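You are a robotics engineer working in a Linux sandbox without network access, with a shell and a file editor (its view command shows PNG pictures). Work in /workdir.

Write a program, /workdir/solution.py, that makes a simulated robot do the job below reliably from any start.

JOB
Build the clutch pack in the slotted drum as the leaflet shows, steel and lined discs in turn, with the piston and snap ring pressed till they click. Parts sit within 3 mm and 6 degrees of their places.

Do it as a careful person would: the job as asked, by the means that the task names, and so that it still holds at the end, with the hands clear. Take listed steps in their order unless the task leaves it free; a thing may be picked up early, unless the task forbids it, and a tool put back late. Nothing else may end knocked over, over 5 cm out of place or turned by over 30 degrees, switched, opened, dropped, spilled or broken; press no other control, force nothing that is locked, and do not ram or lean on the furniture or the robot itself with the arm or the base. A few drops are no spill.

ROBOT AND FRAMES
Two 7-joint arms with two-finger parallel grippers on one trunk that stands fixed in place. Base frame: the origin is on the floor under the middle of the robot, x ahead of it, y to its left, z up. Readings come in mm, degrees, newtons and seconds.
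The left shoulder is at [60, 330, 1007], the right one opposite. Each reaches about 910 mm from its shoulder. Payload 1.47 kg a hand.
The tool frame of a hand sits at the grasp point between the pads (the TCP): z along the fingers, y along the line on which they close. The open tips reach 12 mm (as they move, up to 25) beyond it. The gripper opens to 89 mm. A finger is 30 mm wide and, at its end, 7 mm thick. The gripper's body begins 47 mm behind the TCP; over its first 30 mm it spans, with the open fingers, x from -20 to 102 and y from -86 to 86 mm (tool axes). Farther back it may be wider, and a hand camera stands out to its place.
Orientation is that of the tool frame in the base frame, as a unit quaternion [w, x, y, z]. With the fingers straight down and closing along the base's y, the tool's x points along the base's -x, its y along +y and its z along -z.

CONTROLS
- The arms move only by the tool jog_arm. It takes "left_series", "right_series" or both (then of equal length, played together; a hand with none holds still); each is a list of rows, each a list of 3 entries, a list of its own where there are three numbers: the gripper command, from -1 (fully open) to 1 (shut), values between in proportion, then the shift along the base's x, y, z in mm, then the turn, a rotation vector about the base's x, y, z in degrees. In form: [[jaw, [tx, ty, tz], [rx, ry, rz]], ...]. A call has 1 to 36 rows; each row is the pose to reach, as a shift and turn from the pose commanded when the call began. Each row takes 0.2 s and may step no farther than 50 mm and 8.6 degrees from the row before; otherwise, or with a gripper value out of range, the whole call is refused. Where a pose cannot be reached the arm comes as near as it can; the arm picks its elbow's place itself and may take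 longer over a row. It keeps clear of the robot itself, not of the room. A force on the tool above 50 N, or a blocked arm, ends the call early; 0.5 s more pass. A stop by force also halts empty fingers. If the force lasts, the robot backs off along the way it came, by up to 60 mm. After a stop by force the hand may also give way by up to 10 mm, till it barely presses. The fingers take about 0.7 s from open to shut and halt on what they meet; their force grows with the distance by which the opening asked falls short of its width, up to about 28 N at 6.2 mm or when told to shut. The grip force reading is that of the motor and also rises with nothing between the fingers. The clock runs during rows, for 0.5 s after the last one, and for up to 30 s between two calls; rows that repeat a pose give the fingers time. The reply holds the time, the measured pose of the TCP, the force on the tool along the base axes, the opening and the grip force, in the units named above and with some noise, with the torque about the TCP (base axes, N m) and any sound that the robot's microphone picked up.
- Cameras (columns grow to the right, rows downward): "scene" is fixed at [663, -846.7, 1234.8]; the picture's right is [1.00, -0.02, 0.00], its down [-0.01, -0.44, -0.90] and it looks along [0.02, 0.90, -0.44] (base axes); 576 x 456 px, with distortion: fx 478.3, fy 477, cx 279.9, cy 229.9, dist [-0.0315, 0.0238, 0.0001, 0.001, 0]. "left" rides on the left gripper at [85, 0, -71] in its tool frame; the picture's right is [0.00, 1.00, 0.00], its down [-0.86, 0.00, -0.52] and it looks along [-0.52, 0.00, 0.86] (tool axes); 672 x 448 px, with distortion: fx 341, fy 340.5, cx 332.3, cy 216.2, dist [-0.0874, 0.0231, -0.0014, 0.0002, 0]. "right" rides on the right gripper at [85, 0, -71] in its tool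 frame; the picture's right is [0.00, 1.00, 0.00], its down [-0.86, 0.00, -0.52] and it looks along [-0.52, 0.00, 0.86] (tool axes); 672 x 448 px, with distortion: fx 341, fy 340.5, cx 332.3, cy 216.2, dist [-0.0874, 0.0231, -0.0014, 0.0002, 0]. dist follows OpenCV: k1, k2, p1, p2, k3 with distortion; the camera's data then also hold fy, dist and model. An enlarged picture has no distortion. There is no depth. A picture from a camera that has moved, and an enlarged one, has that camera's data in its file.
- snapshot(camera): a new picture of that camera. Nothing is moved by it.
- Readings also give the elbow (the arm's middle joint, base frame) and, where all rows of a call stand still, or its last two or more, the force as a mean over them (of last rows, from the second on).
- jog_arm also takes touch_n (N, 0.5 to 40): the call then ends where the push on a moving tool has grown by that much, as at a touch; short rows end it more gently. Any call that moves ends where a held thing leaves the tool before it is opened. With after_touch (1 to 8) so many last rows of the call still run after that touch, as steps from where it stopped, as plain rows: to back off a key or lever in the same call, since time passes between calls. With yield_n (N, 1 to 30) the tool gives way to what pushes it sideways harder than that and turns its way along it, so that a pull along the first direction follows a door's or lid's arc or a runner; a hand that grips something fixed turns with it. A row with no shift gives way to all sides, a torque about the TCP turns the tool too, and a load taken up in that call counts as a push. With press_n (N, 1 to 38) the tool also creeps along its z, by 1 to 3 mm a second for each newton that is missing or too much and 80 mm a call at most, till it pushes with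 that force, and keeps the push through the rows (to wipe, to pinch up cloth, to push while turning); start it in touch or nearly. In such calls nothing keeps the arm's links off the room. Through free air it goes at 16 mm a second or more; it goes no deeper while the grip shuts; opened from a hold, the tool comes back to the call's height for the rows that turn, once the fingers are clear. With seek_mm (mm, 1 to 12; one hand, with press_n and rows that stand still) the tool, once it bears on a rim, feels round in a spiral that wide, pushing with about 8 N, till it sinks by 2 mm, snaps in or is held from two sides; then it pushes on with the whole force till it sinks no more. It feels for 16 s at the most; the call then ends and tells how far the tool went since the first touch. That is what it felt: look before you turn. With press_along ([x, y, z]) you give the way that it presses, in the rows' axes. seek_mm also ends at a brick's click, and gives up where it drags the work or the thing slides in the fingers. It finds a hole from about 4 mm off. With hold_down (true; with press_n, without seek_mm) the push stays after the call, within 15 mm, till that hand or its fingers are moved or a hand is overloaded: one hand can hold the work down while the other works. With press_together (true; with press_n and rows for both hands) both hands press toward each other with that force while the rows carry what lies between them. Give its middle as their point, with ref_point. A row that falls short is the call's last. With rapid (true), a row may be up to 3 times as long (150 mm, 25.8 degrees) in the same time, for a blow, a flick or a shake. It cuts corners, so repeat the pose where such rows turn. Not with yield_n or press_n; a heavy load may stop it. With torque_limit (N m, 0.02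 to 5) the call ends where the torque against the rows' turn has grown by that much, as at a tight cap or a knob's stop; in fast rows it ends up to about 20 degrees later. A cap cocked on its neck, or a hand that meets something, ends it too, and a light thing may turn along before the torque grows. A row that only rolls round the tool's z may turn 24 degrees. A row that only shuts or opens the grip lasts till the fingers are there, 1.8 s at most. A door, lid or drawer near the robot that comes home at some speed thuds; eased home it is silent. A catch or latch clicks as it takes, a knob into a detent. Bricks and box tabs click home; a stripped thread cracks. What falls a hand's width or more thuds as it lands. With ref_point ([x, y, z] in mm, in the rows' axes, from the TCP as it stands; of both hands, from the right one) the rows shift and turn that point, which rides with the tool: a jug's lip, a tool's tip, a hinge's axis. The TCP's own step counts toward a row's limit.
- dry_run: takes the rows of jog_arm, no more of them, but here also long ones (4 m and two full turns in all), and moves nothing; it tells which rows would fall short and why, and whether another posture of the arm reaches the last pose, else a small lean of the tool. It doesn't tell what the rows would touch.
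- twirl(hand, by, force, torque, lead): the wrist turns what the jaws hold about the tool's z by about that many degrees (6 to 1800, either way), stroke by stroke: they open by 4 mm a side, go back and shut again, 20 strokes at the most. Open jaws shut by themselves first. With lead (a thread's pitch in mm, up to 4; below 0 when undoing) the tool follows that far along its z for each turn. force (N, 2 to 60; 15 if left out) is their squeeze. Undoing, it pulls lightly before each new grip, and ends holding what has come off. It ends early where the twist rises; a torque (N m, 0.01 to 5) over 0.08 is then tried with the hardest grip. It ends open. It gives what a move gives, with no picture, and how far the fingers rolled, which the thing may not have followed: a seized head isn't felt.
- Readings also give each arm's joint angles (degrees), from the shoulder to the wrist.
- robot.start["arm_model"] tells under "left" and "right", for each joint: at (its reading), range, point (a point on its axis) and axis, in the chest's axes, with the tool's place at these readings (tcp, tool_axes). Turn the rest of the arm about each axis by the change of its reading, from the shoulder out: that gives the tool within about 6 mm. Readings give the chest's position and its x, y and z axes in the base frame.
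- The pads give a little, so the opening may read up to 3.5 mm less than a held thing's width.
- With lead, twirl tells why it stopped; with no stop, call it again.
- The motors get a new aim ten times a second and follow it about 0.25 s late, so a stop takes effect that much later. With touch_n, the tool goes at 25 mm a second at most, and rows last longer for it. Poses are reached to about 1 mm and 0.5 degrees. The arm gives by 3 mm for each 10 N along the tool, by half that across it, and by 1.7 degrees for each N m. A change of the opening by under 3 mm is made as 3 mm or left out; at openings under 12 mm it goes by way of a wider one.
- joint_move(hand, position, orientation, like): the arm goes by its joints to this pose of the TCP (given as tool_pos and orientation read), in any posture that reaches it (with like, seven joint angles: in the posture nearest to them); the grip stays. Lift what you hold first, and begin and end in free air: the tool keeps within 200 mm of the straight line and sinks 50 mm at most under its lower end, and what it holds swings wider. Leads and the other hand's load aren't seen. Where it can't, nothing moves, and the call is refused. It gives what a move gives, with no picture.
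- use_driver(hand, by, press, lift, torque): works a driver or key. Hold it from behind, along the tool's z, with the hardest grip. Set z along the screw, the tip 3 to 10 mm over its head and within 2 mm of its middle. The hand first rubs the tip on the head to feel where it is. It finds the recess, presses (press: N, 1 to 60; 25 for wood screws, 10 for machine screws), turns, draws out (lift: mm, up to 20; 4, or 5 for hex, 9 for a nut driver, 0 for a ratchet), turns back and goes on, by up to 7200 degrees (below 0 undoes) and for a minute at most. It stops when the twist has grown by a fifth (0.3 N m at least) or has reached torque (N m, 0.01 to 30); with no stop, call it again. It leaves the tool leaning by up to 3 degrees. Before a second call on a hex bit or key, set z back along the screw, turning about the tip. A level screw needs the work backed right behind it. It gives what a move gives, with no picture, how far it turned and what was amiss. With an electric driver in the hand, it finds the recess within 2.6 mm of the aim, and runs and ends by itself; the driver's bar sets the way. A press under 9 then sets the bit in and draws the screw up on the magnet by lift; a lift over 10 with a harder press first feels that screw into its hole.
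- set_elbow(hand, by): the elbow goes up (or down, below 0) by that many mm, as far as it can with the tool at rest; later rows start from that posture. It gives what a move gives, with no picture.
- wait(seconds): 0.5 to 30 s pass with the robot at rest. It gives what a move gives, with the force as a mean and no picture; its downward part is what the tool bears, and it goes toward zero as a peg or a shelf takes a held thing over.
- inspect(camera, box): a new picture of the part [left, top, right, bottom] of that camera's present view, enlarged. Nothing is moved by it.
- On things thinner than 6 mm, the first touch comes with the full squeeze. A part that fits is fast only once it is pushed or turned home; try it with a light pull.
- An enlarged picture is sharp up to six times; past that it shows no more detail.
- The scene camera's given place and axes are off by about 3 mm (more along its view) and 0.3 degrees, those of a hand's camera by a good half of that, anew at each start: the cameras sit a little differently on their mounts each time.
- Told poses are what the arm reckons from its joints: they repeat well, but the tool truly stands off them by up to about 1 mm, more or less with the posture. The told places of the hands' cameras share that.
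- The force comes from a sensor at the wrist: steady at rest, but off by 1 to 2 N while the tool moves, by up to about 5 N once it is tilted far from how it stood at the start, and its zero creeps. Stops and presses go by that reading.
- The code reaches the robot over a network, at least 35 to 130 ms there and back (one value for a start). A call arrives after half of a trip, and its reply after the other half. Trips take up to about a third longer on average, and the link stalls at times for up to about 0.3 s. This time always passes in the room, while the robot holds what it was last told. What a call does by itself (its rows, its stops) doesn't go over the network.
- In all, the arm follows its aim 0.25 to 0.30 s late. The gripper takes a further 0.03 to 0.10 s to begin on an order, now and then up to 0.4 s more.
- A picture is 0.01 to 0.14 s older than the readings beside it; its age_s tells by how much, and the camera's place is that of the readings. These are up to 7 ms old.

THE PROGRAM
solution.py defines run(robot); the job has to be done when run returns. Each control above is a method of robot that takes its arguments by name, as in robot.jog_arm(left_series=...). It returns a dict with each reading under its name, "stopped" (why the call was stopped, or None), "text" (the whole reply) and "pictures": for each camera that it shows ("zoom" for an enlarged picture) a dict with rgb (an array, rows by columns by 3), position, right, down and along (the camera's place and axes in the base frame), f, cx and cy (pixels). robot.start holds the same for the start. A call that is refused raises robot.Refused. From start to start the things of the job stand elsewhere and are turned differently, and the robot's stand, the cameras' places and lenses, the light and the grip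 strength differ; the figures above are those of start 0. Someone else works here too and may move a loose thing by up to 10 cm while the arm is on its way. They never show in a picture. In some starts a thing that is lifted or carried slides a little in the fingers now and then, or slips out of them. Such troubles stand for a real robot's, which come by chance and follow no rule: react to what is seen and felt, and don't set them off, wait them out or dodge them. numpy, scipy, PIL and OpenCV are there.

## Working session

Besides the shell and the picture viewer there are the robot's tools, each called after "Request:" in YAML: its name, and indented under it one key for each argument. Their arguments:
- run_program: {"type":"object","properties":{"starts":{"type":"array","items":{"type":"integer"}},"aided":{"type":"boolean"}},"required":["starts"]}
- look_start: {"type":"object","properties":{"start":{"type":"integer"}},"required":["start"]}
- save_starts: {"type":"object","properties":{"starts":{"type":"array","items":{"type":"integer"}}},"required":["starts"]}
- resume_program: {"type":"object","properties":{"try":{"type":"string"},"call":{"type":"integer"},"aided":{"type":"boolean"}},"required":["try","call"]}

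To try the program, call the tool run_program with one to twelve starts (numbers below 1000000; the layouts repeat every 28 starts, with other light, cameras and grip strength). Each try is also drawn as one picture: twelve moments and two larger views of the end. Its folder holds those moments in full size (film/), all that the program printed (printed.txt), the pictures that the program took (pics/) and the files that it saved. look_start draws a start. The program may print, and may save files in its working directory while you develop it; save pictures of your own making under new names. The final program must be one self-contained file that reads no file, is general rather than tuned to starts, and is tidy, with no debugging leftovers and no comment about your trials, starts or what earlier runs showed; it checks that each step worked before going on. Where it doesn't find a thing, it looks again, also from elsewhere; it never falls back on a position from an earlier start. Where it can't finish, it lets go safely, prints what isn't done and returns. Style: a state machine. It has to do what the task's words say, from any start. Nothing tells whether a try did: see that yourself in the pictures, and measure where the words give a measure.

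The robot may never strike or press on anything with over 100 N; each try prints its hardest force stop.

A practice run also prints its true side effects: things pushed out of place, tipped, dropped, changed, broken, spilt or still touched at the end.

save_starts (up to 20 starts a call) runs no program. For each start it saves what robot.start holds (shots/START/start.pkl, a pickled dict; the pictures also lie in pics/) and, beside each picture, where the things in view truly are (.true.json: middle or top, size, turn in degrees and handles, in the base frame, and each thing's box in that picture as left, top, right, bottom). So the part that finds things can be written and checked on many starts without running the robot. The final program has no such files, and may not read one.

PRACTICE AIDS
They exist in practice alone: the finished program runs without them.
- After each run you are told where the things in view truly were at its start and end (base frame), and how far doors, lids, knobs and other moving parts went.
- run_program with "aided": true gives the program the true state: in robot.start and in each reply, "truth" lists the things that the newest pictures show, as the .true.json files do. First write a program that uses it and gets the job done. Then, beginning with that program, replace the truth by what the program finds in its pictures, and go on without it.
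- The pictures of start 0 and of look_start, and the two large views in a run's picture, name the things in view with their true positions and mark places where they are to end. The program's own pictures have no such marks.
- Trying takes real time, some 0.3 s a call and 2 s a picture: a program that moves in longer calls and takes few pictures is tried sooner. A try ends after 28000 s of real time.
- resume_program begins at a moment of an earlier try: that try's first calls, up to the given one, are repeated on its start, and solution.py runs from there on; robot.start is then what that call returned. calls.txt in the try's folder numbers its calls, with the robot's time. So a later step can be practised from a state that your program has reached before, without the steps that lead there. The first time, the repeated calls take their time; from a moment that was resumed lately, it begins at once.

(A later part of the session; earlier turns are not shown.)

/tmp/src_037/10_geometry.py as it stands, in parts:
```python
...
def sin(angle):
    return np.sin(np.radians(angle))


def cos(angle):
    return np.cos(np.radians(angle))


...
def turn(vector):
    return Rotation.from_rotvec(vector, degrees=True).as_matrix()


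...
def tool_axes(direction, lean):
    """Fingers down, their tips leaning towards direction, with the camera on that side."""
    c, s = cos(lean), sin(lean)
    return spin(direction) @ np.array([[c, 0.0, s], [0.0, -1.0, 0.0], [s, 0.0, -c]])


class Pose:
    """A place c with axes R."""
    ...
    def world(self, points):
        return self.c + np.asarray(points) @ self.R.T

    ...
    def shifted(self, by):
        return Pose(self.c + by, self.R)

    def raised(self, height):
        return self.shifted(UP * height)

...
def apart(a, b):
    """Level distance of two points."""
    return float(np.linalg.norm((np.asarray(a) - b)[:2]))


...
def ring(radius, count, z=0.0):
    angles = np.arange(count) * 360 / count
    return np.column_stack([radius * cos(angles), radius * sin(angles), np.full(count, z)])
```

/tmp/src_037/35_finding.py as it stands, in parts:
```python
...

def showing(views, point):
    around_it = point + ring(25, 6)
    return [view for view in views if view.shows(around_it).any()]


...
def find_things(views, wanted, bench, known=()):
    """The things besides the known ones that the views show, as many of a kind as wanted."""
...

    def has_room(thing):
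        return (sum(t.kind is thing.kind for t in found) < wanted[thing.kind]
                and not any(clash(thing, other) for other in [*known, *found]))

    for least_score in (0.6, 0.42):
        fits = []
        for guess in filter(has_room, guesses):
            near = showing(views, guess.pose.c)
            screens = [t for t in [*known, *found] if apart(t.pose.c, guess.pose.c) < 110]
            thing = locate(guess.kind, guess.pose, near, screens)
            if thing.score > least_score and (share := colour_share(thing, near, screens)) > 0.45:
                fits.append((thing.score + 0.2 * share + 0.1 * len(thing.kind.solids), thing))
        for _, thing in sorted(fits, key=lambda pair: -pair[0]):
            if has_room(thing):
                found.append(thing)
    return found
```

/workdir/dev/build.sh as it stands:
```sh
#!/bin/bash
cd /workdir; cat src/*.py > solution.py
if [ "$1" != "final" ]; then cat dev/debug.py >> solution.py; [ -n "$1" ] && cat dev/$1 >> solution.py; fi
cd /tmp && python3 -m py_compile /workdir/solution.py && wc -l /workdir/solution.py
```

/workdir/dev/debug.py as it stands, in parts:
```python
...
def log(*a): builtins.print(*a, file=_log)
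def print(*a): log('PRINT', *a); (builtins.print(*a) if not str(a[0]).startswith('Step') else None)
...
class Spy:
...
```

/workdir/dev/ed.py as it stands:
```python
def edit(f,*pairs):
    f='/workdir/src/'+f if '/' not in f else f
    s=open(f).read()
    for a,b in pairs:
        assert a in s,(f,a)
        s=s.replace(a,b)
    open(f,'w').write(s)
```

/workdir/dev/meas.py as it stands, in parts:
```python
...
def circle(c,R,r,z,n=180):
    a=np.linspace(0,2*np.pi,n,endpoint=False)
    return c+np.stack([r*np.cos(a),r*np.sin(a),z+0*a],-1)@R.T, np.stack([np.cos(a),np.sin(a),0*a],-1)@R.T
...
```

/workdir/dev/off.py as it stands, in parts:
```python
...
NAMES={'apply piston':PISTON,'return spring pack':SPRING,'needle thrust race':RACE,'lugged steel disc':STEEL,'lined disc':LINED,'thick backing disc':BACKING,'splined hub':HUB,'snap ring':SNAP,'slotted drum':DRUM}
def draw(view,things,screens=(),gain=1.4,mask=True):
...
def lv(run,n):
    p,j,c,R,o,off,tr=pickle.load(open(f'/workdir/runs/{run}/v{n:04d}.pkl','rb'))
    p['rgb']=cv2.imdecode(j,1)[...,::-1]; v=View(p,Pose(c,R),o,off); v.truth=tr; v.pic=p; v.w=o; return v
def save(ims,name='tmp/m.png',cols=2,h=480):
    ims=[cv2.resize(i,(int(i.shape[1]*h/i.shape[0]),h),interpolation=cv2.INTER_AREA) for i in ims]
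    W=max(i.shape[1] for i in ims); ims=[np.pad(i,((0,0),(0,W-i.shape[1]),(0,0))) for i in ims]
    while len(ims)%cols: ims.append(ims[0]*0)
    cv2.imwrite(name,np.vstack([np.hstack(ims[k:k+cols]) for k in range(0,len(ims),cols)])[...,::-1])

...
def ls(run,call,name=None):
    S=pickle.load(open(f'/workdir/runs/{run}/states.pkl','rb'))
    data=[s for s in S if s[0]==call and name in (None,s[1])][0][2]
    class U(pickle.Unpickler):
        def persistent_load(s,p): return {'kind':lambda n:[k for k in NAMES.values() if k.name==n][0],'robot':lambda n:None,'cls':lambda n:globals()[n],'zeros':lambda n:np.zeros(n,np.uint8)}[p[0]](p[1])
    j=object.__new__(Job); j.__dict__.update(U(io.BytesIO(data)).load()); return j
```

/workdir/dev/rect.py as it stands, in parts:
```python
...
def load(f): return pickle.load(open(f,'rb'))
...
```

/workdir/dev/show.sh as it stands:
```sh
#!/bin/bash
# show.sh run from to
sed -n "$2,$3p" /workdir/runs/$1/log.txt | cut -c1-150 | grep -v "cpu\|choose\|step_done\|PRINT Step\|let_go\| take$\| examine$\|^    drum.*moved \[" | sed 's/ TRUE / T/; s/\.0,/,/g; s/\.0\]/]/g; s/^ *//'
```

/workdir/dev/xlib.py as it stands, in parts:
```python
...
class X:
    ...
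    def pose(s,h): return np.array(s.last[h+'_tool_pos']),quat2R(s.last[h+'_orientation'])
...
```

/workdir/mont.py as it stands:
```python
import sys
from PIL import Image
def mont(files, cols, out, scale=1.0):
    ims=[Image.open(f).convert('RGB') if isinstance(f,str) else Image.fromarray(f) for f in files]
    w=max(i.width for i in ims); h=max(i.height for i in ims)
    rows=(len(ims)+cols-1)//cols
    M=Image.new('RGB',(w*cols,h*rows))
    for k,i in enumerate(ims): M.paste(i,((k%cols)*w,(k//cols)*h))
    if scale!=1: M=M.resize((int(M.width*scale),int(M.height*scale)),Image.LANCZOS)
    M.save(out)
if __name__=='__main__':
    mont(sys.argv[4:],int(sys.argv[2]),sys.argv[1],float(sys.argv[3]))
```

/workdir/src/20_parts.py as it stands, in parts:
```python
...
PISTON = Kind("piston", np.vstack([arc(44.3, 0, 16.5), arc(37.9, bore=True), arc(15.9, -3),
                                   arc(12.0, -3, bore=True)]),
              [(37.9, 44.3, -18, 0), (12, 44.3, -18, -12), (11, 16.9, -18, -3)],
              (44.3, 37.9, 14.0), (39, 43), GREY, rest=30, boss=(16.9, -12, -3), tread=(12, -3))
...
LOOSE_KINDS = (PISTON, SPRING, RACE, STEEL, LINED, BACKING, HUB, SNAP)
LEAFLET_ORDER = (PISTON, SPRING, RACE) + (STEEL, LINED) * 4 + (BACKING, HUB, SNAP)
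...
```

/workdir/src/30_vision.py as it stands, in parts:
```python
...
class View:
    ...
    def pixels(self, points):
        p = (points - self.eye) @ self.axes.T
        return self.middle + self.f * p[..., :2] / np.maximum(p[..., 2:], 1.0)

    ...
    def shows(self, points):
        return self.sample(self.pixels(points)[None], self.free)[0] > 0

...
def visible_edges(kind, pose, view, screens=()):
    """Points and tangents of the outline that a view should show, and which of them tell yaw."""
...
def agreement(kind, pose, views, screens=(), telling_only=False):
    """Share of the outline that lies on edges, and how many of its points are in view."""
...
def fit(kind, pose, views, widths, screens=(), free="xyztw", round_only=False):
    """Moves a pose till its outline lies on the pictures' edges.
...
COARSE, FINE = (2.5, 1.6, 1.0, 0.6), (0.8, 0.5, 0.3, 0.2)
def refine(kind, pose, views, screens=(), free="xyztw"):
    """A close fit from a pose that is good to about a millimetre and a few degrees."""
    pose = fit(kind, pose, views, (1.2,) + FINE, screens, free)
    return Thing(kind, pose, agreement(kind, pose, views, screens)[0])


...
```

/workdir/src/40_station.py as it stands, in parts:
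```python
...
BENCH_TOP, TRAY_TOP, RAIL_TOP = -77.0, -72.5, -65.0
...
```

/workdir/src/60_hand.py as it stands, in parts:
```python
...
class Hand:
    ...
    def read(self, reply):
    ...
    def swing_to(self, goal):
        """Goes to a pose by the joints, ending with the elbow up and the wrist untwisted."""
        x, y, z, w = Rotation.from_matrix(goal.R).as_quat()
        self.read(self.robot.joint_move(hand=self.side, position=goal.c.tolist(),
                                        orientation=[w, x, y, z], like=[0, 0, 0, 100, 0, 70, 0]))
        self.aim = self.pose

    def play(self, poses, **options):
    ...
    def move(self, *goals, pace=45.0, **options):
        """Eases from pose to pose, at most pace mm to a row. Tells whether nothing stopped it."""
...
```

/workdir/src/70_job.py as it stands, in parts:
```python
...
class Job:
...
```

```bash
cd /workdir && cat > /tmp/t.py <<'E'
exec(open('/workdir/dev/off.py').read())
run='041_start66'
ns=sorted(int(f[-8:-4]) for f in glob.glob(f'runs/{run}/v*.pkl'))
views=[lv(run,n) for n in ns if 6<n<24]
print([u for u in views[1].truth if 'piston' in u['name']])
P=np.array([786,315,781.])
near=showing(views,P)
res=[]
for tilt in (0,7,14):
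  for a in range(0,360,45) if tilt else (0,):
    for dz in (-4,0,4):
      p=Pose(P+[0,0,dz],turn([tilt*cos(a),tilt*sin(a),0])); t=refine(PISTON,fit(PISTON,p,near,COARSE),near); res.append(t)
res.sort(key=lambda t:-t.score)
for t in res[:60:6]: print(t.pose.c,t.pose.R[:,2],round(t.pose.tilt,1),round(t.score,2),[round(agreement(PISTON,t.pose,[v])[0],2) for v in near])
def crop(v,t):
    k=5; u,w=v.pixels(t.pose.c).astype(int); x0,y0=max(u-75,0),max(w-75,0)
    im=cv2.resize(v.rgb[y0:y0+150,x0:x0+150],None,fx=k,fy=k,interpolation=cv2.INTER_CUBIC).copy()
    p,_,_=visible_edges(t.kind,t.pose,v)
    for a,b in (v.pixels(p)-[x0,y0]+.5)*k-.5: cv2.circle(im,(int(a),int(b)),2,(0,255,0),-1)
    return im
save([crop(v,res[0]) for v in near],h=420,cols=4); print(near[0].rgb.shape)
E
python3 /tmp/t.py
```

```text
[{'name': 'apply piston', 'centre': [786.0, 315.0, 772.0], 'size': [89.0, 89.0, 18.0], 'yaw': 91.0, 'tilt': 17, 'foot_top_z': [749.0, 794.0]}]
[788.68 315.77 781.42] [0.25 0.04 0.97] 14.5 0.49 [0.51, 0.53, 0.47, 0.42]
[787.77 315.11 779.65] [ 0.14 -0.1   0.98] 10.0 0.43 [0.45, 0.52, 0.4, 0.32]
[787.79 315.88 777.28] [-0.06 -0.06  1.  ] 5.0 0.43 [0.35, 0.55, 0.41, 0.37]
[787.63 315.39 778.91] [-0.01 -0.15  0.99] 8.5 0.42 [0.37, 0.54, 0.41, 0.34]
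[787.75 315.44 778.73] [-0.   -0.15  0.99] 8.6 0.42 [0.37, 0.53, 0.4, 0.34]
[787.05 315.79 779.17] [-0.06 -0.01  1.  ] 3.2 0.41 [0.32, 0.52, 0.46, 0.33]
[787.38 315.22 778.98] [ 0.1  -0.11  0.99] 8.2 0.41 [0.38, 0.52, 0.39, 0.31]
[786.75 316.08 781.38] [-0.03  0.1   0.99] 5.8 0.41 [0.31, 0.47, 0.45, 0.35]
[786.8  316.07 778.46] [-0.01  0.26  0.97] 14.8 0.39 [0.33, 0.34, 0.47, 0.38]
(448, 672, 3)
```

View /workdir/tmp/m.png

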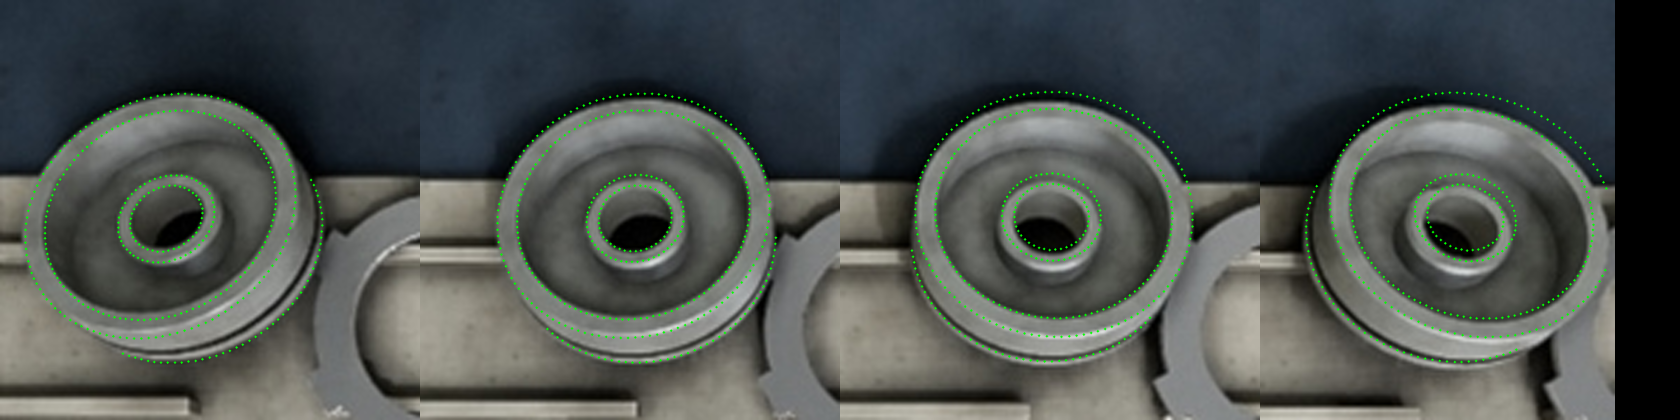

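```bash
cd /workdir && cat > /tmp/t.py <<'E'
exec(open('/workdir/dev/off.py').read())
for run in ('041_start66','037_start38','036_start10'):
    ns=sorted(int(f[-8:-4]) for f in glob.glob(f'runs/{run}/v*.pkl'))
    out=[]
    for n in ns[:34 if '66' in run else 18]:
        tr=pickle.load(open(f'runs/{run}/v{n:04d}.pkl','rb'))[-1]
        out+=[(n,u['tilt'],*map(int,u['centre'])) for u in tr if 'piston' in u['name']]
    print(run,*out)
E
python3 /tmp/t.py; bash dev/show.sh 037_start38 6 16;bash dev/show.sh 036_start10 6 16
```

```text
041_start66 (3, 17, 786, 315, 772) (6, 17, 786, 315, 772) (8, 17, 786, 315, 772) (10, 17, 786, 315, 772) (12, 17, 786, 315, 772) (14, 17, 786, 315, 772) (17, 17, 786, 315, 772) (19, 17, 786, 315, 772) (21, 17, 786, 315, 772) (23, 17, 786, 315, 772) (26, 17, 786, 315, 772) (28, 17, 786, 315, 772) (31, 17, 786, 315, 772) (33, 17, 786, 315, 772) (36, 17, 786, 315, 772) (38, 17, 786, 315, 772) (40, 17, 786, 315, 772) (45, 17, 786, 315, 772) (47, 17, 786, 315, 772) (53, 17, 786, 315, 772) (55, 17, 786, 315, 772) (57, 17, 786, 315, 772) (59, 17, 786, 315, 772) (62, 17, 786, 315, 772) (65, 17, 786, 315, 772) (67, 17, 786, 315, 772) (69, 17, 786, 315, 772) (72, 17, 786, 315, 772) (74, 17, 786, 315, 772) (76, 17, 786, 315, 772) (78, 17, 786, 315, 772) (81, 17, 786, 315, 772) (83, 17, 786, 315, 772) (85, 17, 786, 315, 772)
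037_start38 (3, 17, 786, 315, 772) (6, 17, 786, 315, 772) (8, 17, 786, 315, 772) (10, 17, 786, 315, 772) (12, 17, 786, 315, 772) (14, 17, 786, 315, 772) (17, 17, 786, 315, 772) (19, 17, 786, 315, 772) (21, 17, 786, 315, 772) (23, 17, 786, 315, 772) (26, 17, 786, 315, 772) (28, 17, 786, 315, 772) (32, 17, 786, 315, 772) (34, 17, 786, 315, 772) (37, 17, 786, 315, 772) (39, 17, 786, 315, 772) (41, 17, 786, 315, 772) (46, 17, 785, 314, 800)
036_start10 (3, 17, 786, 315, 772) (6, 17, 786, 315, 772) (8, 17, 786, 315, 772) (10, 17, 786, 315, 772) (12, 17, 786, 315, 772) (14, 17, 786, 315, 772) (17, 17, 786, 315, 772) (19, 17, 786, 315, 772) (21, 17, 786, 315, 772) (23, 17, 786, 315, 772) (26, 17, 786, 315, 772) (28, 17, 786, 315, 772) (31, 17, 786, 315, 772) (33, 17, 786, 315, 772) (36, 17, 786, 315, 772) (38, 17, 786, 315, 772) (43, 17, 786, 315, 800) (45, 0, 745, -51, 850)
drum True [(array([746.3, -50.6, 827.4]), -89.8), (array([745.5, -51.3, 826.3]), -90.1)] -0.3
line[-128,-275,-62]t0s0.75 snap[-116,-426,-64]t9s0.75 line[16,-282,-63]t0s0.71 back[-147,412,-61]t1s0.66 stee[-125,280,-63]t1s0.61 line[-130,-165,
piston [789.5 315.3 780.8] t16.4 y-0.7 s0.44 T[786, 315, 772] t17 y91 err [1.  0.  0.1] l lean 24 depth 12 w34 cost 4.3 dir -0
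#39 t=98 approach
close pist [-0.7 -0.3 -0.2] -0.0  [ 0.4 -0.2 -0.1]
#43 l touch_n 791.3 314.9 797.3 F 0.0 -0.5 -0.1 w 42.5 g 0.0 
#44 l 791.4 315.0 797.4 F -0.1 -0.5 -0.3 w 33.9 g 27.8 
back[-146,411,-62]t1s0.70 snap[-116,-425,-62]t9s0.71 spri[-148,33,-56]t3s0.69 stee[-125,279,-64]t1s0.69 line[-129,-165,-61]t1s0.70 stee[-125,149,-
piston [788.4 315.3 779.6] t17.2 y-1.0 s0.46 T[786, 315, 772] t17 y91 err [-0.3  0.1 -1. ] l lean 24 depth 12 w34 cost 4.4 dir -1
#40 l touch_n 790.5 315.3 795.9 F 0.4 -0.1 0.5 w 41.6 g 0.1 
#41 l 790.4 315.6 795.7 F 0.6 0.6 0.3 w 34.0 g 28.1 
held [0.2 0.5 0.6] [-0.1  0.1  0.1] s0.76 tilt 17.3 yaw -1.0 T[786, 315, 800] t17 y91 err [ 0.  -0.1 -0.2]
#43 t=104 carry
held [1.1 0.6 0.4] [-0.2  0.6  0.1] s0.81 tilt 0.3 yaw -30.0 T[745, -51, 850] t0 y62 err [ 0.5  0.5 -0.9]
```

```bash
cd /workdir && cat > /tmp/t.py <<'E'
exec(open('/workdir/dev/off.py').read())
run='036_start10'
j=ls(run,38,'take') if 0 else None
S=pickle.load(open(f'runs/{run}/states.pkl','rb')); c=[s[0] for s in S if s[1]=='take'][0]
j=ls(run,c,'take'); t=j.thing; print(t.pose.c,t.pose.R[:,2])
vs=[lv(run,n) for n in (36,38,43)]
print([agreement(PISTON,t.pose,[v]) for v in vs])
ims=[draw(v,[t]) for v in vs[:2]]
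run='041_start66'
views=[lv(run,n) for n in (8,10,12,14)]
print([agreement(PISTON,t.pose,[v]) for v in views]); r=refine(PISTON,t.pose,views); print(r.pose.c,r.pose.R[:,2],r.score)
save(ims,h=560)
E
python3 /tmp/t.py
```

```text
[788.38 315.26 779.55] [0.29 0.02 0.96]
[(0.6726550094150999, 363), (0.6778129953213815, 251), (0.10389024711736924, 269)]
[(0.24230225256174864, 386), (0.48446125338378926, 384), (0.601938821749245, 383), (0.3814212771305965, 378)]
[787.94 315.78 780.16] [0.29 0.01 0.96] 0.4839788845036925
```

View /workdir/tmp/m.png

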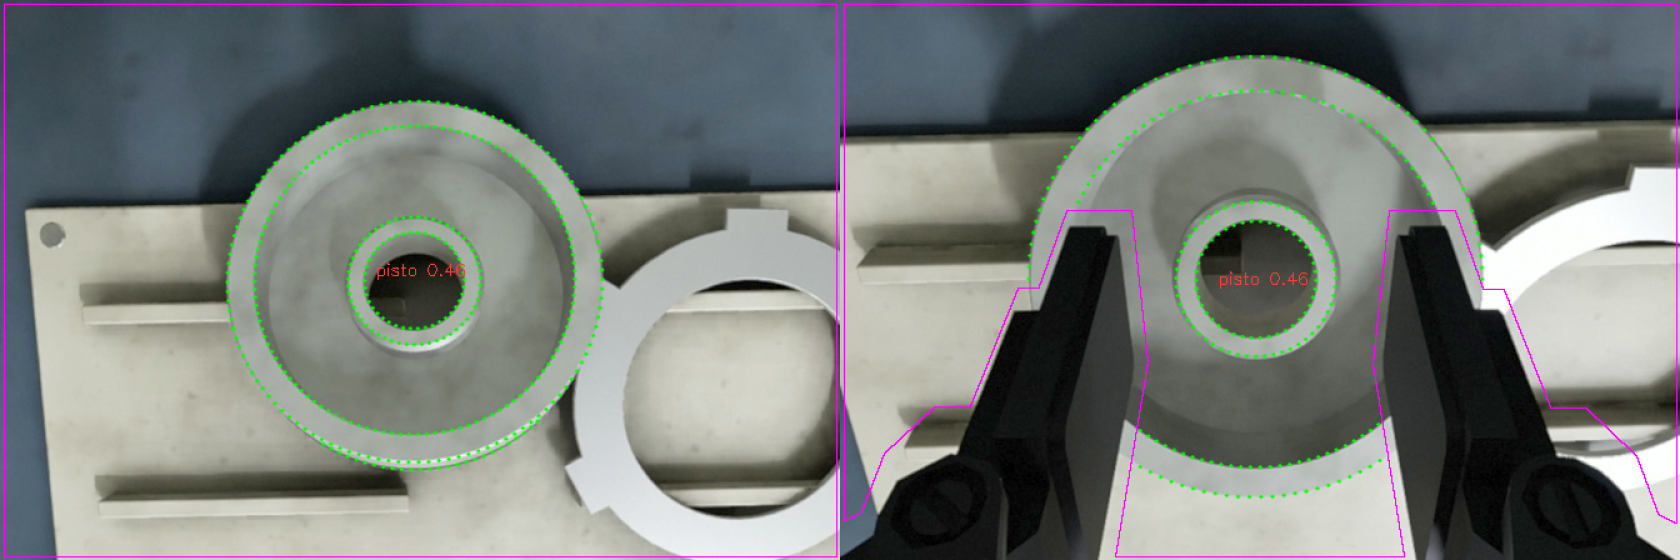

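```bash
cd /workdir && cat > dev/surv.py <<'E'
exec(open('/workdir/dev/off.py').read())
from multiprocessing import Pool
def one(run):
    ns=sorted(int(f[-8:-4]) for f in glob.glob(f'runs/{run}/v*.pkl'))
    S=pickle.load(open(f'runs/{run}/states.pkl','rb')); c=[s[0] for s in S if s[1]=='choose'][0]; st=ls(run,c,'choose').station
    s0=[s[0] for s in S if s[1]=='survey'][0]
    views=[lv(run,n) for n in ns if n>s0][:8]
    truth={(u['name'],*u['centre']):u for v in views for u in v.truth if u['name'] in NAMES and 'drum' not in u['name']}
    t0=time.time(); found=find_things(views,Counter(LEAFLET_ORDER),st.frame.c[2]+BENCH_TOP,[st.drum]); out=[]; errs=[]; low=1
    for t in found:
        mid=t.pose.world([0,0,-t.kind.height/2]); c=[k for k in truth if NAMES[k[0]] is t.kind and np.linalg.norm(mid-k[1:])<7]
        if c: u=truth.pop(c[0]); errs.append([*(mid-u['centre']),t.pose.tilt-u['tilt']]); low=min(low,t.score)
        else: out.append(f'FALSE {t.kind.name[:4]} {mid.round()} s{t.score:.2f}')
    out+=[f'miss {k[0][:9]}' for k in truth]
    return run,out,errs,low,time.time()-t0
if __name__=='__main__':
    runs=[r.split('/')[-1] for a in sys.argv[1:] for r in sorted(glob.glob(f'runs/{a}_start*'))]
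    R=Pool(2).map(one,runs,1)
    for r,o,e,low,t in R:
        if o or low<.5: print(r,f'low {low:.2f}',*o,sep='|')
    E=np.vstack([r[2] for r in R]); print('err sd',E.std(0),'max',np.abs(E).max(0),'lowest',np.sort([r[3] for r in R])[:8],'cpu',np.mean([r[4] for r in R]))
E
python3 - <<'E'
import sys; sys.path.insert(0,'/workdir/dev')
from ed import edit
edit('35_finding.py',
('''def showing(views, point):
    around_it = point + ring(25, 6)
    return [view for view in views if view.shows(around_it).any()]
''','''def nearest_views(views, point):
    views = [view for view in views if view.shows(point + ring(25, 6)).any()]
    return sorted(views, key=lambda view: apart(view.eye, point))[:3]
'''),
('''            near = showing(views, guess.pose.c)
''','''            near = nearest_views(views, guess.pose.c)
'''),
('''            if thing.score > least_score and''','''            # Views from afar disagree by a millimetre or two, so each one is judged by itself
            thing.score = np.mean([refine(thing.kind, thing.pose, [view], screens, "xy").score
                                   for view in near[:2]])
            if thing.score > least_score and'''))
E
OMP_NUM_THREADS=1 timeout 570 python3 dev/surv.py 041 037
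```

```text
041_start57|low 0.46
041_start60|low 0.48|miss lugged st
041_start61|low 0.49|miss lugged st
041_start62|low 0.43|miss lugged st
041_start63|low 0.53|miss lugged st
041_start65|low 0.54|FALSE pist [854. 286. 770.] s0.47|miss apply pis
041_start66|low 0.46
037_start1016|low 0.44|miss lugged st
037_start1020|low 0.49
037_start31|low 0.44
037_start32|low 0.49|miss lugged st
037_start33|low 0.47|FALSE stee [626. 153. 752.] s0.58|miss lugged st
037_start34|low 0.47|miss lugged st
037_start38|low 0.48
err sd [0.97 1.01 1.09 3.07] max [ 3.56  3.91  6.81 22.71] lowest [0.43 0.44 0.44 0.46 0.46 0.47 0.47 0.48] cpu 23.399438897768658
```

```bash
cd /workdir && sed -i 's/apart(view.eye, point))\[:3\]/apart(view.eye, point))/' src/35_finding.py && sed -i 's/if o or low<.5: print/if o: print/' dev/surv.py && OMP_NUM_THREADS=1 timeout 570 python3 dev/surv.py 041 037
```

```text
041_start57|low 0.45|miss lugged st
041_start60|low 0.48|miss lugged st
041_start61|low 0.50|miss lugged st
041_start62|low 0.44|miss lugged st
041_start63|low 0.53|miss lugged st
037_start1016|low 0.44|miss lugged st
037_start32|low 0.51|miss lugged st
037_start33|low 0.47|miss lugged st
037_start34|low 0.47|miss lugged st
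err sd [0.98 1.02 1.01 2.71] max [ 3.55  3.91  6.81 25.49] lowest [0.44 0.44 0.45 0.45 0.46 0.47 0.47 0.48] cpu 30.18973895907402
```

```bash
cd /workdir && cp src/35_finding.py /tmp/35_new.py && cp /tmp/src_037/35_finding.py src/ && OMP_NUM_THREADS=1 timeout 570 python3 dev/surv.py 041 037; cp /tmp/35_new.py src/35_finding.py
```

```text
041_start57|low 0.46|miss lugged st
041_start60|low 0.51|miss lugged st
041_start61|low 0.50|miss lugged st
041_start62|low 0.46|miss lugged st
041_start63|low 0.52|miss lugged st
041_start64|low 0.48|miss lugged st
041_start66|low 0.55|miss apply pis
037_start1016|low 0.45|miss lugged st
037_start32|low 0.47|miss lugged st
037_start33|low 0.45|miss lugged st
037_start34|low 0.48|miss lugged st
037_start39|low 0.48|miss lugged st
err sd [0.95 1.02 0.99 2.64] max [ 3.55  3.91  6.81 25.49] lowest [0.44 0.45 0.45 0.46 0.46 0.46 0.47 0.48] cpu 29.702748974164326
```

```bash
cd /workdir && python3 - <<'E'
import sys; sys.path.insert(0,'/workdir/dev')
from ed import edit
edit('/workdir/dev/surv.py',("t.pose.tilt-u['tilt']])","t.pose.tilt-u['tilt'],t.score,LOOSE_KINDS.index(t.kind)])"),
("    E=np.vstack([r[2] for r in R]);","    E=np.vstack([r[2] for r in R])\n    for k,kind in enumerate(LOOSE_KINDS): e=E[E[:,5]==k]; print(kind.name,len(e),'max err',np.abs(e[:,:4]).max(0),'scores',np.sort(e[:,4])[:5],np.median(e[:,4]).round(2))\n   "),("if o: print","if 'FALSE' in str(o): print"))
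E
OMP_NUM_THREADS=1 timeout 570 python3 dev/surv.py 041 037; bash dev/show.sh 041_start56 22 46 | grep " F "|tail -12; awk '/^#150/,/^#180/' runs/041_start64/log.txt | head -0; grep -B22 -A12 "nudge" runs/041_start64/log.txt | cut -c1-140 | grep -v "drum\|cpu"
```

```text
piston 24 max err [ 3.11  2.73  2.12 10.87] scores [0.46 0.51 0.54 0.57 0.57] 0.68
spring pack 24 max err [3.55 2.22 2.37 5.89] scores [0.58 0.61 0.63 0.65 0.67] 0.7
thrust race 24 max err [ 2.57  2.2   3.57 25.49] scores [0.44 0.44 0.45 0.45 0.47] 0.52
steel disc 87 max err [3.42 2.27 4.07 4.79] scores [0.51 0.53 0.54 0.55 0.57] 0.71
lined disc 96 max err [2.48 3.86 2.26 5.36] scores [0.56 0.57 0.58 0.59 0.59] 0.72
backing disc 24 max err [2.81 3.06 2.36 3.33] scores [0.63 0.64 0.68 0.72 0.72] 0.74
hub 24 max err [2.31 3.91 2.07 2.98] scores [0.49 0.5  0.5  0.51 0.51] 0.57
snap ring 24 max err [ 1.77  3.65  6.81 12.52] scores [0.47 0.59 0.61 0.63 0.66] 0.7
err sd [0.98 1.02 1.01 2.71 0.09 1.78] max [ 3.55  3.91  6.81 25.49  0.84  7.  ] lowest [0.44 0.44 0.45 0.45 0.46 0.47 0.47 0.48] cpu 29.106563478708267
#57 l 743.1 50.9 855.5 F -1.3 0.9 -0.3 w 34.1 g 27.1 
#59 l 742.7 51.0 854.5 F -1.1 0.5 0.3 w 34.1 g 27.4 
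#61 l 741.9 50.8 852.7 F 0.0 0.0 -1.0 w 34.1 g 27.6 
#62 l 741.8 51.0 851.9 F -1.0 0.6 0.3 w 34.1 g 27.9 
#63 l 742.1 51.4 850.8 F 1.2 -0.1 -0.1 w 34.1 g 27.6 
#64 l 742.0 51.4 850.0 F 0.1 0.2 1.5 w 34.1 g 27.2 
#65 l 742.0 51.3 849.9 F 0.7 -0.2 2.0 w 34.1 g 28.0 
#66 l 742.2 51.4 849.6 F -1.3 0.5 2.8 w 34.1 g 27.6 
#67 l 742.1 51.4 849.6 F 0.7 -0.1 2.4 w 34.1 g 27.9 
#69 l 742.3 51.3 849.3 F -1.5 0.4 3.5 w 34.1 g 28.2 
#70 l 742.2 51.3 849.1 F 0.2 -0.1 0.1 w 38.7 g 0.0 
#72 l 743.2 51.3 867.4 F 0.4 0.1 0.2 w 88.4 g 0.1 
    close spri [ 0.4 -0.8 -1.1] 0.0  [-0.4  0.4 -1.8]
#140 t=248 take
   #142 r touch_n 599.1 -132.1 779.2 F 0.3 -0.3 0.1 w 66.5 g 0.1 
   #143 r 599.2 -132.1 779.4 F 0.1 -0.4 0.3 w 58.8 g 27.7 
    held [-0.4 -0.4  0.4] [1.  1.6 0.2] s0.75 tilt 15.7 yaw -0.5 TRUE [597.0, -129.0, 793.0] t15 y-92 err [-0.9 -0.3 -1.5]
#145 t=254 carry
    held [-0.4 -0.6  0.5] [1.  1.3 0.2] s0.74 tilt 0.3 yaw -0.3 TRUE [744.0, -150.0, 851.0] t1 y-91 err [-0.5 -0.1 -2.2]
    drop 34.0 dir -50 to [ 744.7 -150.1  838. ]
#147 t=258 lower
   #149 r touch_n 744.1 -150.6 847.6 F -0.1 0.6 -0.2 w 58.8 g 27.7 
   #151 r 744.3 -150.3 845.0 F -0.2 0.0 -0.6 w 58.8 g 27.7 
   #157 r 744.1 -150.6 840.4 F 0.3 0.2 0.1 w 58.8 g 28.0 
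   #160 r 744.1 -150.7 838.3 F -0.1 0.2 -0.8 w 58.8 g 27.9 
#160 t=270 let_go
   #161 r 744.6 -149.5 839.2 F 0.1 0.1 0.0 w 60.9 g 0.1 
#162 t=272 check
   #163 r 744.6 -150.0 861.1 F -0.2 -0.2 -0.1 w 88.7 g 0.0 
    seen spring [ 739.9 -154.2  798.6] t12.6 y-1.5 s0.76 [-4.5 -4.7  6. ] TRUE [741.0, -154.0, 795.0] t13 y-90 err [-0.4  0.5 -0.8]
#168 t=279 choose
#168 t=279 nudge
   #170 r touch_n 746.9 -151.8 823.5 F -0.1 0.1 -0.5 w 38.4 g 0.1 
   #171 r touch_n 751.7 -147.0 820.0 F 0.1 0.0 1.4 w 38.4 g 0.0 
#172 t=319 recover
#173 t=320 check
   #174 r 689.8 -164.1 854.5 F 0.0 0.1 -0.5 w 88.7 g 0.1 
    seen spring [ 744.5 -148.9  791.2] t1.4 y-0.1 s0.76 [-0.   0.6 -1.3] TRUE [745.0, -150.0, 789.0] t0 y-90 err [-0.5  0.9 -2.3]
#177 t=323 step_done
PRINT Step 2: the spring pack is in.
#177 t=323 choose
#177 t=323 examine
    thrust [ 589.3 -191.9  765.3] t0.7 y-15.2 s0.49 TRUE [590.0, -192.0, 764.0] t0 y-90 err [-0.7  0.1 -0.7] r lean 3 depth 5 w34 cost 5.2 d
```

```bash
cd /workdir && cat > dev/scores.py <<'E'
import glob,re,sys,numpy as np
D={}
for f in sum([glob.glob(f'/workdir/runs/{r}_*/log.txt') for r in sys.argv[1:]],[]):
    for l in open(f):
        m=re.match(r'    (\w+).* s([\d.]+) .*lean (\d+) depth (\d+)',l)
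        if m: k=m[1]; D.setdefault(('exam',k),[]).append(float(m[2]))
        m=re.match(r'    held .*\] s([\d.]+)',l)
        if m: D.setdefault(('held',k),[]).append(float(m[1]))
        m=re.match(r'    seen (\w+).* s([\d.]+) \[',l)
        if m: D.setdefault(('seen',m[1]),[]).append(float(m[2]))
for w in ('exam','held','seen'): print(w,*[f'{k[:4]} {min(v):.2f}/{np.median(v):.2f}' for (a,k),v in D.items() if a==w])
E
python3 dev/scores.py 036 037 041; f(){ grep -B$3 -A$4 -m1 "$2" runs/$1/log.txt | cut -c1-150 | grep -v "^   #\|drum\|cpu\|take$\|choose$\|lower$\|approach$"; echo; }; f 041_start65 put_back 12 8; f 041_start67 "^#498.*survey" 12 8 | cut -c1-200;  f 041_start56 "NOT HELD" 9 10; f 041_start56 "^    snap r" 1 26;
```

```text
exam pist 0.44/0.66 spri 0.53/0.68 thru 0.46/0.51 stee 0.45/0.65 line 0.52/0.68 hub 0.46/0.55 back 0.55/0.71 snap 0.47/0.73
held pist 0.67/0.76 spri 0.63/0.71 thru 0.57/0.68 stee 0.61/0.76 line 0.80/0.89 hub 0.57/0.73 back 0.68/0.78 snap 0.55/0.79
seen pist 0.61/0.73 spri 0.65/0.73 thru 0.65/0.72 stee 0.63/0.78 line 0.72/0.85 back 0.65/0.73 hub 0.56/0.69 snap 0.66/0.78
#117 t=193 examine
    spring [590.5 -19.9 771. ] t0.8 y0.1 s0.71 TRUE [590.0, -21.0, 766.0] t0 y-90 err [0.5 1.  0.5] r lean 12 depth 9 w59 cost 7.1 dir 50
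    close spri [ 0.2 -0.2  0. ] 0.0  [0.7 0.8 0.5]
    held [-0.1 -0.9 -1. ] [-0.3  0.6 -0.2] s0.73 tilt 1.2 yaw 0.1 TRUE [590.0, -21.0, 795.0] t0 y-89 err [ 0.2 -0.  -0.8]
#128 t=234 carry
    held [-0.  -1.1 -0.9] [-0.2  0.5 -0.2] s0.74 tilt 0.4 yaw 0.0 TRUE [745.0, -50.0, 848.0] t1 y-89 err [ 0.3  0.8 -0.3]
#130 t=237 put_back
#132 t=246 let_go
#134 t=250 examine
    spring [590.9 -10.7 770.9] t0.6 y0.5 s0.71 TRUE [591.0, -12.0, 766.0] t0 y-89 err [-0.2  1.3  0.4] r lean 12 depth 10 w59 cost 6.6 dir 0

    seen lined  [746.1 -50.7 814.5] t0.9 y-89.6 s0.84 [0.5 0.1 0.2] TRUE [745.0, -50.0, 815.0] t0 y-60 err [ 1.1 -0.7 -1.7]
#487 t=662 step_done
PRINT Step 11: the lined disc is in.
#487 t=662 examine
    backin [707.3 367.1 764.5] t6.5 y6.2 s0.71 TRUE [707.0, 368.0, 762.0] t7 y-54 err [ 0.5 -0.9  0.5] l lean 27 depth 5 w47 cost 2.9 dir 7
    close back [0. 0. 0.] 0.0  [ 8.5 28.1  1.5]
#494 t=675 examine
    backin [707.3 367.1 764.5] t6.5 y6.2 s0.71 TRUE [699.0, 339.0, 761.0] t6 y-52 err [ 8.5 28.1  1.5] l lean 27 depth 5 w47 cost 2.4 dir 7
#498 t=679 survey
    snap[-132,-389,-64]t8s0.75 back[-46,388,-63]t6s0.71 hub[64,-347,-39]t1s0.57
#516 t=706 examine
    backin [700.  337.6 764. ] t5.9 y7.7 s0.71 TRUE [699.0, 339.0, 761.0] t6 y-52 err [ 1.2 -1.4  1. ] l lean 27 depth 5 w47 cost 2.9 dir 8
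    close back [-0.6 -0.1  0.1] -0.1  [ 0.5 -1.5  1.1]

PRINT Step 8: the steel disc is in.
#436 t=556 examine
    lined  [ 645.3 -202.1  761.4] t6.1 y4.8 s0.77 TRUE [644.0, -202.0, 760.0] t6 y-85 err [ 1.3 -0.2  0.2] l lean 24 depth 5 w36 cost 7.0 dir -69
    close line [0.  0.2 0. ] 0.1  [ 1.3 -0.   0.2]
    NOT HELD TRUE [644.0, -201.0, 760.0] t6 y-85 err [ 0.8 -0.4 27.9]
#450 t=576 examine
    lined  [ 644.8 -201.1  761.3] t6.2 y4.7 s0.77 TRUE [644.0, -201.0, 760.0] t6 y-85 err [ 0.8 -0.2  0.1] r lean 21 depth 5 w36 cost 6.0 dir 80
    close line [-0.8  0.7 -0.3] -0.0  [-0.   0.6 -0.2]
    held [-1.1 -0.4  0.6] [-0.7  0.3  0.1] s0.88 tilt 7.2 yaw 4.6 TRUE [644.0, -202.0, 788.0] t7 y-85 err [-0.8  0.9 -0.2]

#642 t=820 examine
    snap r [ 620.1 -360.7  764.8] t0.8 y-89.4 s0.67 TRUE [620.0, -360.0, 763.0] t0 y-89 err [ 0.1 -0.7  0.8] r lean 0 depth 5 w10 band cost 0.1 dir 1
    close snap [ 0.5  0.5 -0.5] 0.2  [ 0.6 -0.3  0.3]
    held [0.2 0.2 0.7] [0.2 0.3 0.5] s0.78 tilt 0.4 yaw -88.7 TRUE [620.0, -360.0, 792.0] t0 y-89 err [ 0.9 -0.7 -0.3]
#653 t=847 carry
    held [-0.4  0.5  1.3] [0.2 0.4 0.6] s0.71 tilt 0.3 yaw -91.0 TRUE [621.0, -359.0, 846.0] t1 y-91 err [ 0.6 -0.6 -0. ]
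    drop 0.0 dir -2 to [ 621.9 -320.6  782.5]
#657 t=855 let_go
#659 t=859 examine
    snap r [ 621.2 -360.9  764.8] t1.1 y-91.3 s0.67 TRUE [621.0, -360.0, 763.0] t0 y-91 err [ 0.2 -0.9  0.8] r lean 33 depth 5 w7 band cost 2.8 dir -1
    close snap [-0.4  0.5 -0.1] 0.3  [-0.1 -0.4  0.8]
    held [ 0.3 -0.6  1.5] [-0.1  0.5 -0.8] s0.80 tilt 0.6 yaw -91.9 TRUE [620.0, -360.0, 792.0] t1 y-92 err [ 0.6 -0.8  0.5]
#670 t=872 carry
    held [ 0.6 -0.6  1.1] [-0.4  0.1 -0.7] s0.83 tilt 0.5 yaw -91.2 TRUE [745.0, 50.0, 845.0] t0 y-91 err [ 0.1 -0.4  0.4]
    drop 7.0 dir 0 to [742.3  91.4 851.8]
```

```bash
cd /workdir && cat > dev/x1.py <<'E'
def run(robot):
    job = Job(Spy(robot)); np.set_printoptions(precision=1, suppress=True)
    for side, y in (('right', -50), ('left', 0)):
        h = job.hands[side]; h.swing_to(h.home)
        g = Pose([745, y, 900], tool_axes(20 if side == 'right' else -20, 24))
        h.move(g.raised(40)); out = []
        def rec(tag): out.append(f"{tag}{(h.pose.c - h.aim.c).round(1)}".replace('  ', ' '))
        h.move(g, pace=6, touch_n=4); rec('in')
        for k in range(5): h.play([h.aim.raised(-0.8)]); rec('s')
        for k in range(3): h.play([h.aim.raised(-2)]); rec('S')
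        for k in range(3): h.play([h.aim]); rec('0')
        for k in range(2): h.play([h.aim] * 4); rec('0000')
        for k in range(4):
            g2 = h.aim if k == 0 else g2
            h.play([h.aim.shifted(0.7 * (g2.c - h.pose.c))]); out.append(f"c{(h.pose.c - g2.c).round(1)}".replace('  ', ' '))
        for k in range(2): h.play([h.aim]); out.append(f"0{(h.pose.c - g2.c).round(1)}".replace('  ', ' '))
        print(side, *out)
        h.move(g.raised(60), h.home)
E
bash dev/build.sh x1.py
```

```text
1675 /workdir/solution.py
```

Request:
run_program:
  starts: [58]
  aided: true

```text
start 58: the program ran to its end; ended at 63 s after 46 calls; force stops 0; side effects: none; picture: runs/042_start58/film.png
truly, at the start (base frame, mm): return spring pack middle [585.0, -20.0, 766.0], turned -93.0 degrees; needle thrust race middle [590.0, -92.0, 764.0], turned -90.0 degrees; lugged steel disc middle [620.0, 100.0, 763.0], turned -57.0 degrees; lined disc middle [617.0, -204.0, 763.0], turned -87.0 degrees; lugged steel disc middle [769.0, 87.0, 763.0], turned -64.0 degrees; lined disc middle [759.0, -211.0, 763.0], turned -96.0 degrees; lugged steel disc middle [620.0, 230.0, 763.0], turned -54.0 degrees; lined disc middle [619.0, -339.0, 763.0], turned -87.0 degrees; lugged steel disc middle [755.0, 230.0, 763.0], turned -62.0 degrees; lined disc middle [756.0, -329.0, 763.0], turned -92.0 degrees; thick backing disc middle [619.0, 374.0, 764.0], turned -73.0 degrees; splined hub middle [646.0, -438.0, 781.0], turned 179.0 degrees; apply piston middle [733.0, 304.0, 772.0], turned -41.0 degrees; snap ring middle [620.0, -460.0, 763.0], turned -90.0 degrees; slotted drum middle [745.0, -50.0, 791.0], turned -90.0 degrees
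truly, at the end (base frame, mm): return spring pack middle [585.0, -20.0, 766.0], turned -93.0 degrees; needle thrust race middle [590.0, -92.0, 764.0], turned -90.0 degrees; lugged steel disc middle [620.0, 100.0, 763.0], turned -57.0 degrees; lined disc middle [617.0, -204.0, 763.0], turned -87.0 degrees; lugged steel disc middle [769.0, 87.0, 763.0], turned -64.0 degrees; lined disc middle [759.0, -211.0, 763.0], turned -96.0 degrees; lugged steel disc middle [620.0, 230.0, 763.0], turned -54.0 degrees; lined disc middle [619.0, -339.0, 763.0], turned -87.0 degrees; lugged steel disc middle [755.0, 230.0, 763.0], turned -62.0 degrees; lined disc middle [756.0, -329.0, 763.0], turned -92.0 degrees; thick backing disc middle [619.0, 374.0, 764.0], turned -73.0 degrees; splined hub middle [646.0, -438.0, 781.0], turned 179.0 degrees; apply piston middle [733.0, 304.0, 772.0], turned -41.0 degrees; snap ring middle [620.0, -460.0, 763.0], turned -90.0 degrees
right in[-0.4 0.5 -0.6] s[-0.2 0.8 -0.2] s[-0.2 0.7 0.4] s[-0.3 0.5 -0.2] s[-0.5 0.4 -0.6] s[-0.5 0.5 0.3] S[-0.3 0.5 -0.5] S[ 0.1 0.5 -0.4] S[-0.2 0.6 -0.1] 0[-0.2 0.7 -0. ] 0[-0.2 0.7 -0. ] 0[-0.2 0.7 -0. ] 0000[-0.2 0.7 -0. ] 0000[-0.2 0.6 -0. ] c[-0.2 0.7 -0. ] c[ 0. -0.8 -0.2] c[-0.2 0.4 -0.1] c[ 0.6 -0.1 -0.2] 0[ 0.6 0. -0.2] 0[ 0.6 0. -0.2]
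left in[ 0.2 -0.5 0.6] s[ 0.3 -0.3 0.4] s[ 0.1 -0.4 0.4] s[ 0.1 -0.5 1.1] s[ 0.3 -0.4 0.8] s[ 0.3 -0.3 0.6] S[ 0.1 -0.3 -0. ] S[ 0. -0.2 0.7] S[ 0.3 -0.5 0.3] 0[ 0.3 -0.6 0.8] 0[ 0.3 -0.5 0.7] 0[ 0.3 -0.5 0.7] 0000[ 0.3 -0.5 0.7] 0000[ 0.3 -0.5 0.7] c[ 0.3 -0.5 0.7] c[-0.6 0.6 -0.4] c[ 0.2 -0.5 -0.3] c[-0.5 0.1 -0.5] 0[-0.5 -0.1 -0.5] 0[-0.5 -0.1 -0.6]
```

```bash
cd /workdir && cat > dev/yaws.py <<'E'
import glob,re,sys,numpy as np
np.set_printoptions(precision=0,suppress=True,linewidth=200)
P={'hub':(30,15),'lined':(30,0),'snap':(360,0),'steel':(60,0),'thrust':(30,15)}
wrap=lambda a,p:(a+p/2)%p-p/2
D={}
for f in sum([sorted(glob.glob(f'/workdir/runs/{r}_*/log.txt')) for r in sys.argv[1:]],[]):
    for l in open(f):
        m=re.match(r'    (\w+).* y(\S+) s[\d.]+ TRUE.* y(\S+) err.*lean',l)
        if m: k=m[1]
        if m and k in P: D.setdefault((k,'exam err'),[]).append(wrap(float(m[2])-P[k][1]-float(m[3]),P[k][0]))
        m=re.match(r'    held .* yaw (\S+) TRUE.* y(\S+) err',l)
        if m and k in P: held=wrap(float(m[1])-P[k][1]-float(m[2]),P[k][0])
        m=re.match(r'    seen (\w+).* y(\S+) s[\d.]+ .*TRUE.* y(\S+) err',l)
        if m and m[1] in P:
            p,ph=P[m[1]]
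            D.setdefault((m[1],'held err'),[]).append(held)
            D.setdefault((m[1],'seen err'),[]).append(wrap(float(m[2])-ph-float(m[3]),p)); D.setdefault((m[1],'true'),[]).append(wrap(float(m[3])+90,p))
for k,v in sorted(D.items()): print(k,len(v),f'mean {np.mean(v):.1f} sd {np.std(v):.1f} max {np.abs(v).max():.1f}',np.array(v) if k[0]=='hub' and k[1]!='exam err' else '')
E
python3 dev/yaws.py 041
```

```text
('hub', 'exam err') 14 mean 0.1 sd 0.4 max 0.9 
('hub', 'held err') 11 mean 0.2 sd 1.5 max 4.8 [-0.  0.  0. -1. -1. -0. -0. -0.  5. -0.  0.]
('hub', 'seen err') 11 mean -0.1 sd 0.3 max 0.6 [-0. -0. -0. -0. -0. -0.  0.  0.  0.  0. -1.]
('hub', 'true') 11 mean 0.2 sd 2.3 max 5.0 [-1. -1.  5.  1.  1.  2.  0.  0. -5.  0.  0.]
('lined', 'exam err') 45 mean -0.1 sd 0.3 max 0.8 
('lined', 'held err') 44 mean -0.0 sd 0.2 max 0.5 
('lined', 'seen err') 44 mean 0.0 sd 0.3 max 0.6 
('lined', 'true') 44 mean -0.0 sd 0.3 max 1.0 
('snap', 'exam err') 13 mean 0.0 sd 0.3 max 0.6 
('snap', 'held err') 11 mean 0.0 sd 0.5 max 0.9 
('snap', 'seen err') 11 mean -0.1 sd 0.6 max 1.2 
('snap', 'true') 11 mean 0.1 sd 1.6 max 4.0 
('steel', 'exam err') 44 mean -0.0 sd 0.2 max 0.6 
('steel', 'held err') 44 mean 0.1 sd 0.3 max 0.7 
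('steel', 'seen err') 44 mean 0.0 sd 0.4 max 1.2 
('steel', 'true') 44 mean -0.0 sd 0.3 max 1.0 
('thrust', 'exam err') 11 mean 0.0 sd 0.2 max 0.3 
('thrust', 'held err') 11 mean 0.1 sd 0.5 max 1.1 
('thrust', 'seen err') 11 mean 0.0 sd 0.2 max 0.5 
('thrust', 'true') 11 mean 0.9 sd 2.1 max 3.0 
```

```bash
cd /workdir && awk '/Step 12/{f=1} /Step 13/{f=0} f' runs/041_start64/log.txt | grep -v "^   #" | cut -c1-150 | sed -n 4,14p;  awk '/Step 12/{f=1} /Step 13/{f=0} f' runs/041_start58/log.txt | cut -c1-90 | sed -n '/lower/,$p' | grep "^   #" | awk '{printf "%s z%s F%s,%s,%s | ", $1,$5,$7,$8,$9}'
```

```text
    hub [ 589.1 -112.5  794.3] t1.0 y-74.6 s0.54 TRUE [590.0, -113.0, 778.0] t0 y30 err [-1.2  0.4 -0.2] r lean 3 depth 9 w38 cost 1.5 dir 15
#579 t=831 approach
    close hub [ 0.4 -0.3 -0.2] 0.5  [-0.8  0.2 -0.4]
#581 t=834 take
    held [-0.3  1.4  1.3] [1.3 0.5 0.4] s0.70 tilt 0.6 yaw -73.8 TRUE [590.0, -113.0, 807.0] t0 y30 err [ 0.4  0.5 -0.7]
#586 t=841 carry
    held [ 0.1  1.  -0.1] [ 1.1 -0.1  0.4] s0.69 tilt 0.6 yaw -75.2 TRUE [743.0, -151.0, 855.0] t0 y25 err [ 0.5  0.4 -0.9]
    drum [ 744.5 -149.7  825.5] y-89.9 moved [ 0.4  0.  -0. ] s0.76 n170 TRUE [745.0, -150.0, 791.0] t0 y-90 
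    drop 0.0 dir 15 to [ 742.6 -150.1  845.4]
#588 t=844 lower
#608 t=861 mesh
#557 z-49.0 FF,0.4,-0.2 | #563 z869.6 F1.0,0.8,-2.5 | #564 z869.4 F0.6,0.2,-4.4 | #565 z868.1 F0.4,0.9,-4.0 | #566 z866.8 F1.3,1.4,-4.4 | #567 z866.2 F0.9,0.6,-3.6 | #568 z864.2 F0.5,0.0,-4.2 | #569 z862.8 F1.2,1.1,-3.9 | #570 z862.6 F0.9,0.8,-0.2 | #571 z861.9 F2.4,1.6,1.8 | #573 z861.2 F0.7,-0.4,2.0 | #574 z861.2 F1.9,0.2,0.6 | #576 z861.1 F-1.3,-2.0,1.7 | #578 z858.4 F-0.6,-1.0,-0.3 | #579 z858.3 F-0.7,-0.8,0.8 | #580 z858.1 F-0.3,-0.6,1.4 | #586 z855.9 F-0.8,-0.7,-2.8 | #587 z855.2 F-1.3,-0.7,0.1 | #588 z853.1 F3.0,0.2,-0.8 | #589 z853.0 F0.5,-0.6,1.3 | #591 z853.0 F0.9,-0.4,2.0 | #596 z852.5 F1.0,-0.2,2.9 | #602 z849.6 F2.5,-0.1,-2.8 | #603 z849.1 F-2.9,-1.2,0.8 | #604 z849.1 F-1.1,-1.0,1.0 | #605 z848.7 F1.4,0.9,0.8 | #606 z848.7 F-0.3,0.2,2.1 | #610 z848.5 F0.3,-0.8,3.0 | #616 z844.8 F0.1,0.1,-3.7 | #617 z844.7 F-0.4,-0.2,-1.6 | #618 z844.7 F1.6,-0.3,-0.7 | #619 z844.7 F0.5,-0.4,1.3 | #620 z844.7 F0.9,-0.1,1.9 | #623 z844.7 F1.0,0.2,2.7 | #625 z844.7 F0.6,0.0,0.0 | #627 z867.7 F0.7,0.2,-0.3 | 
```

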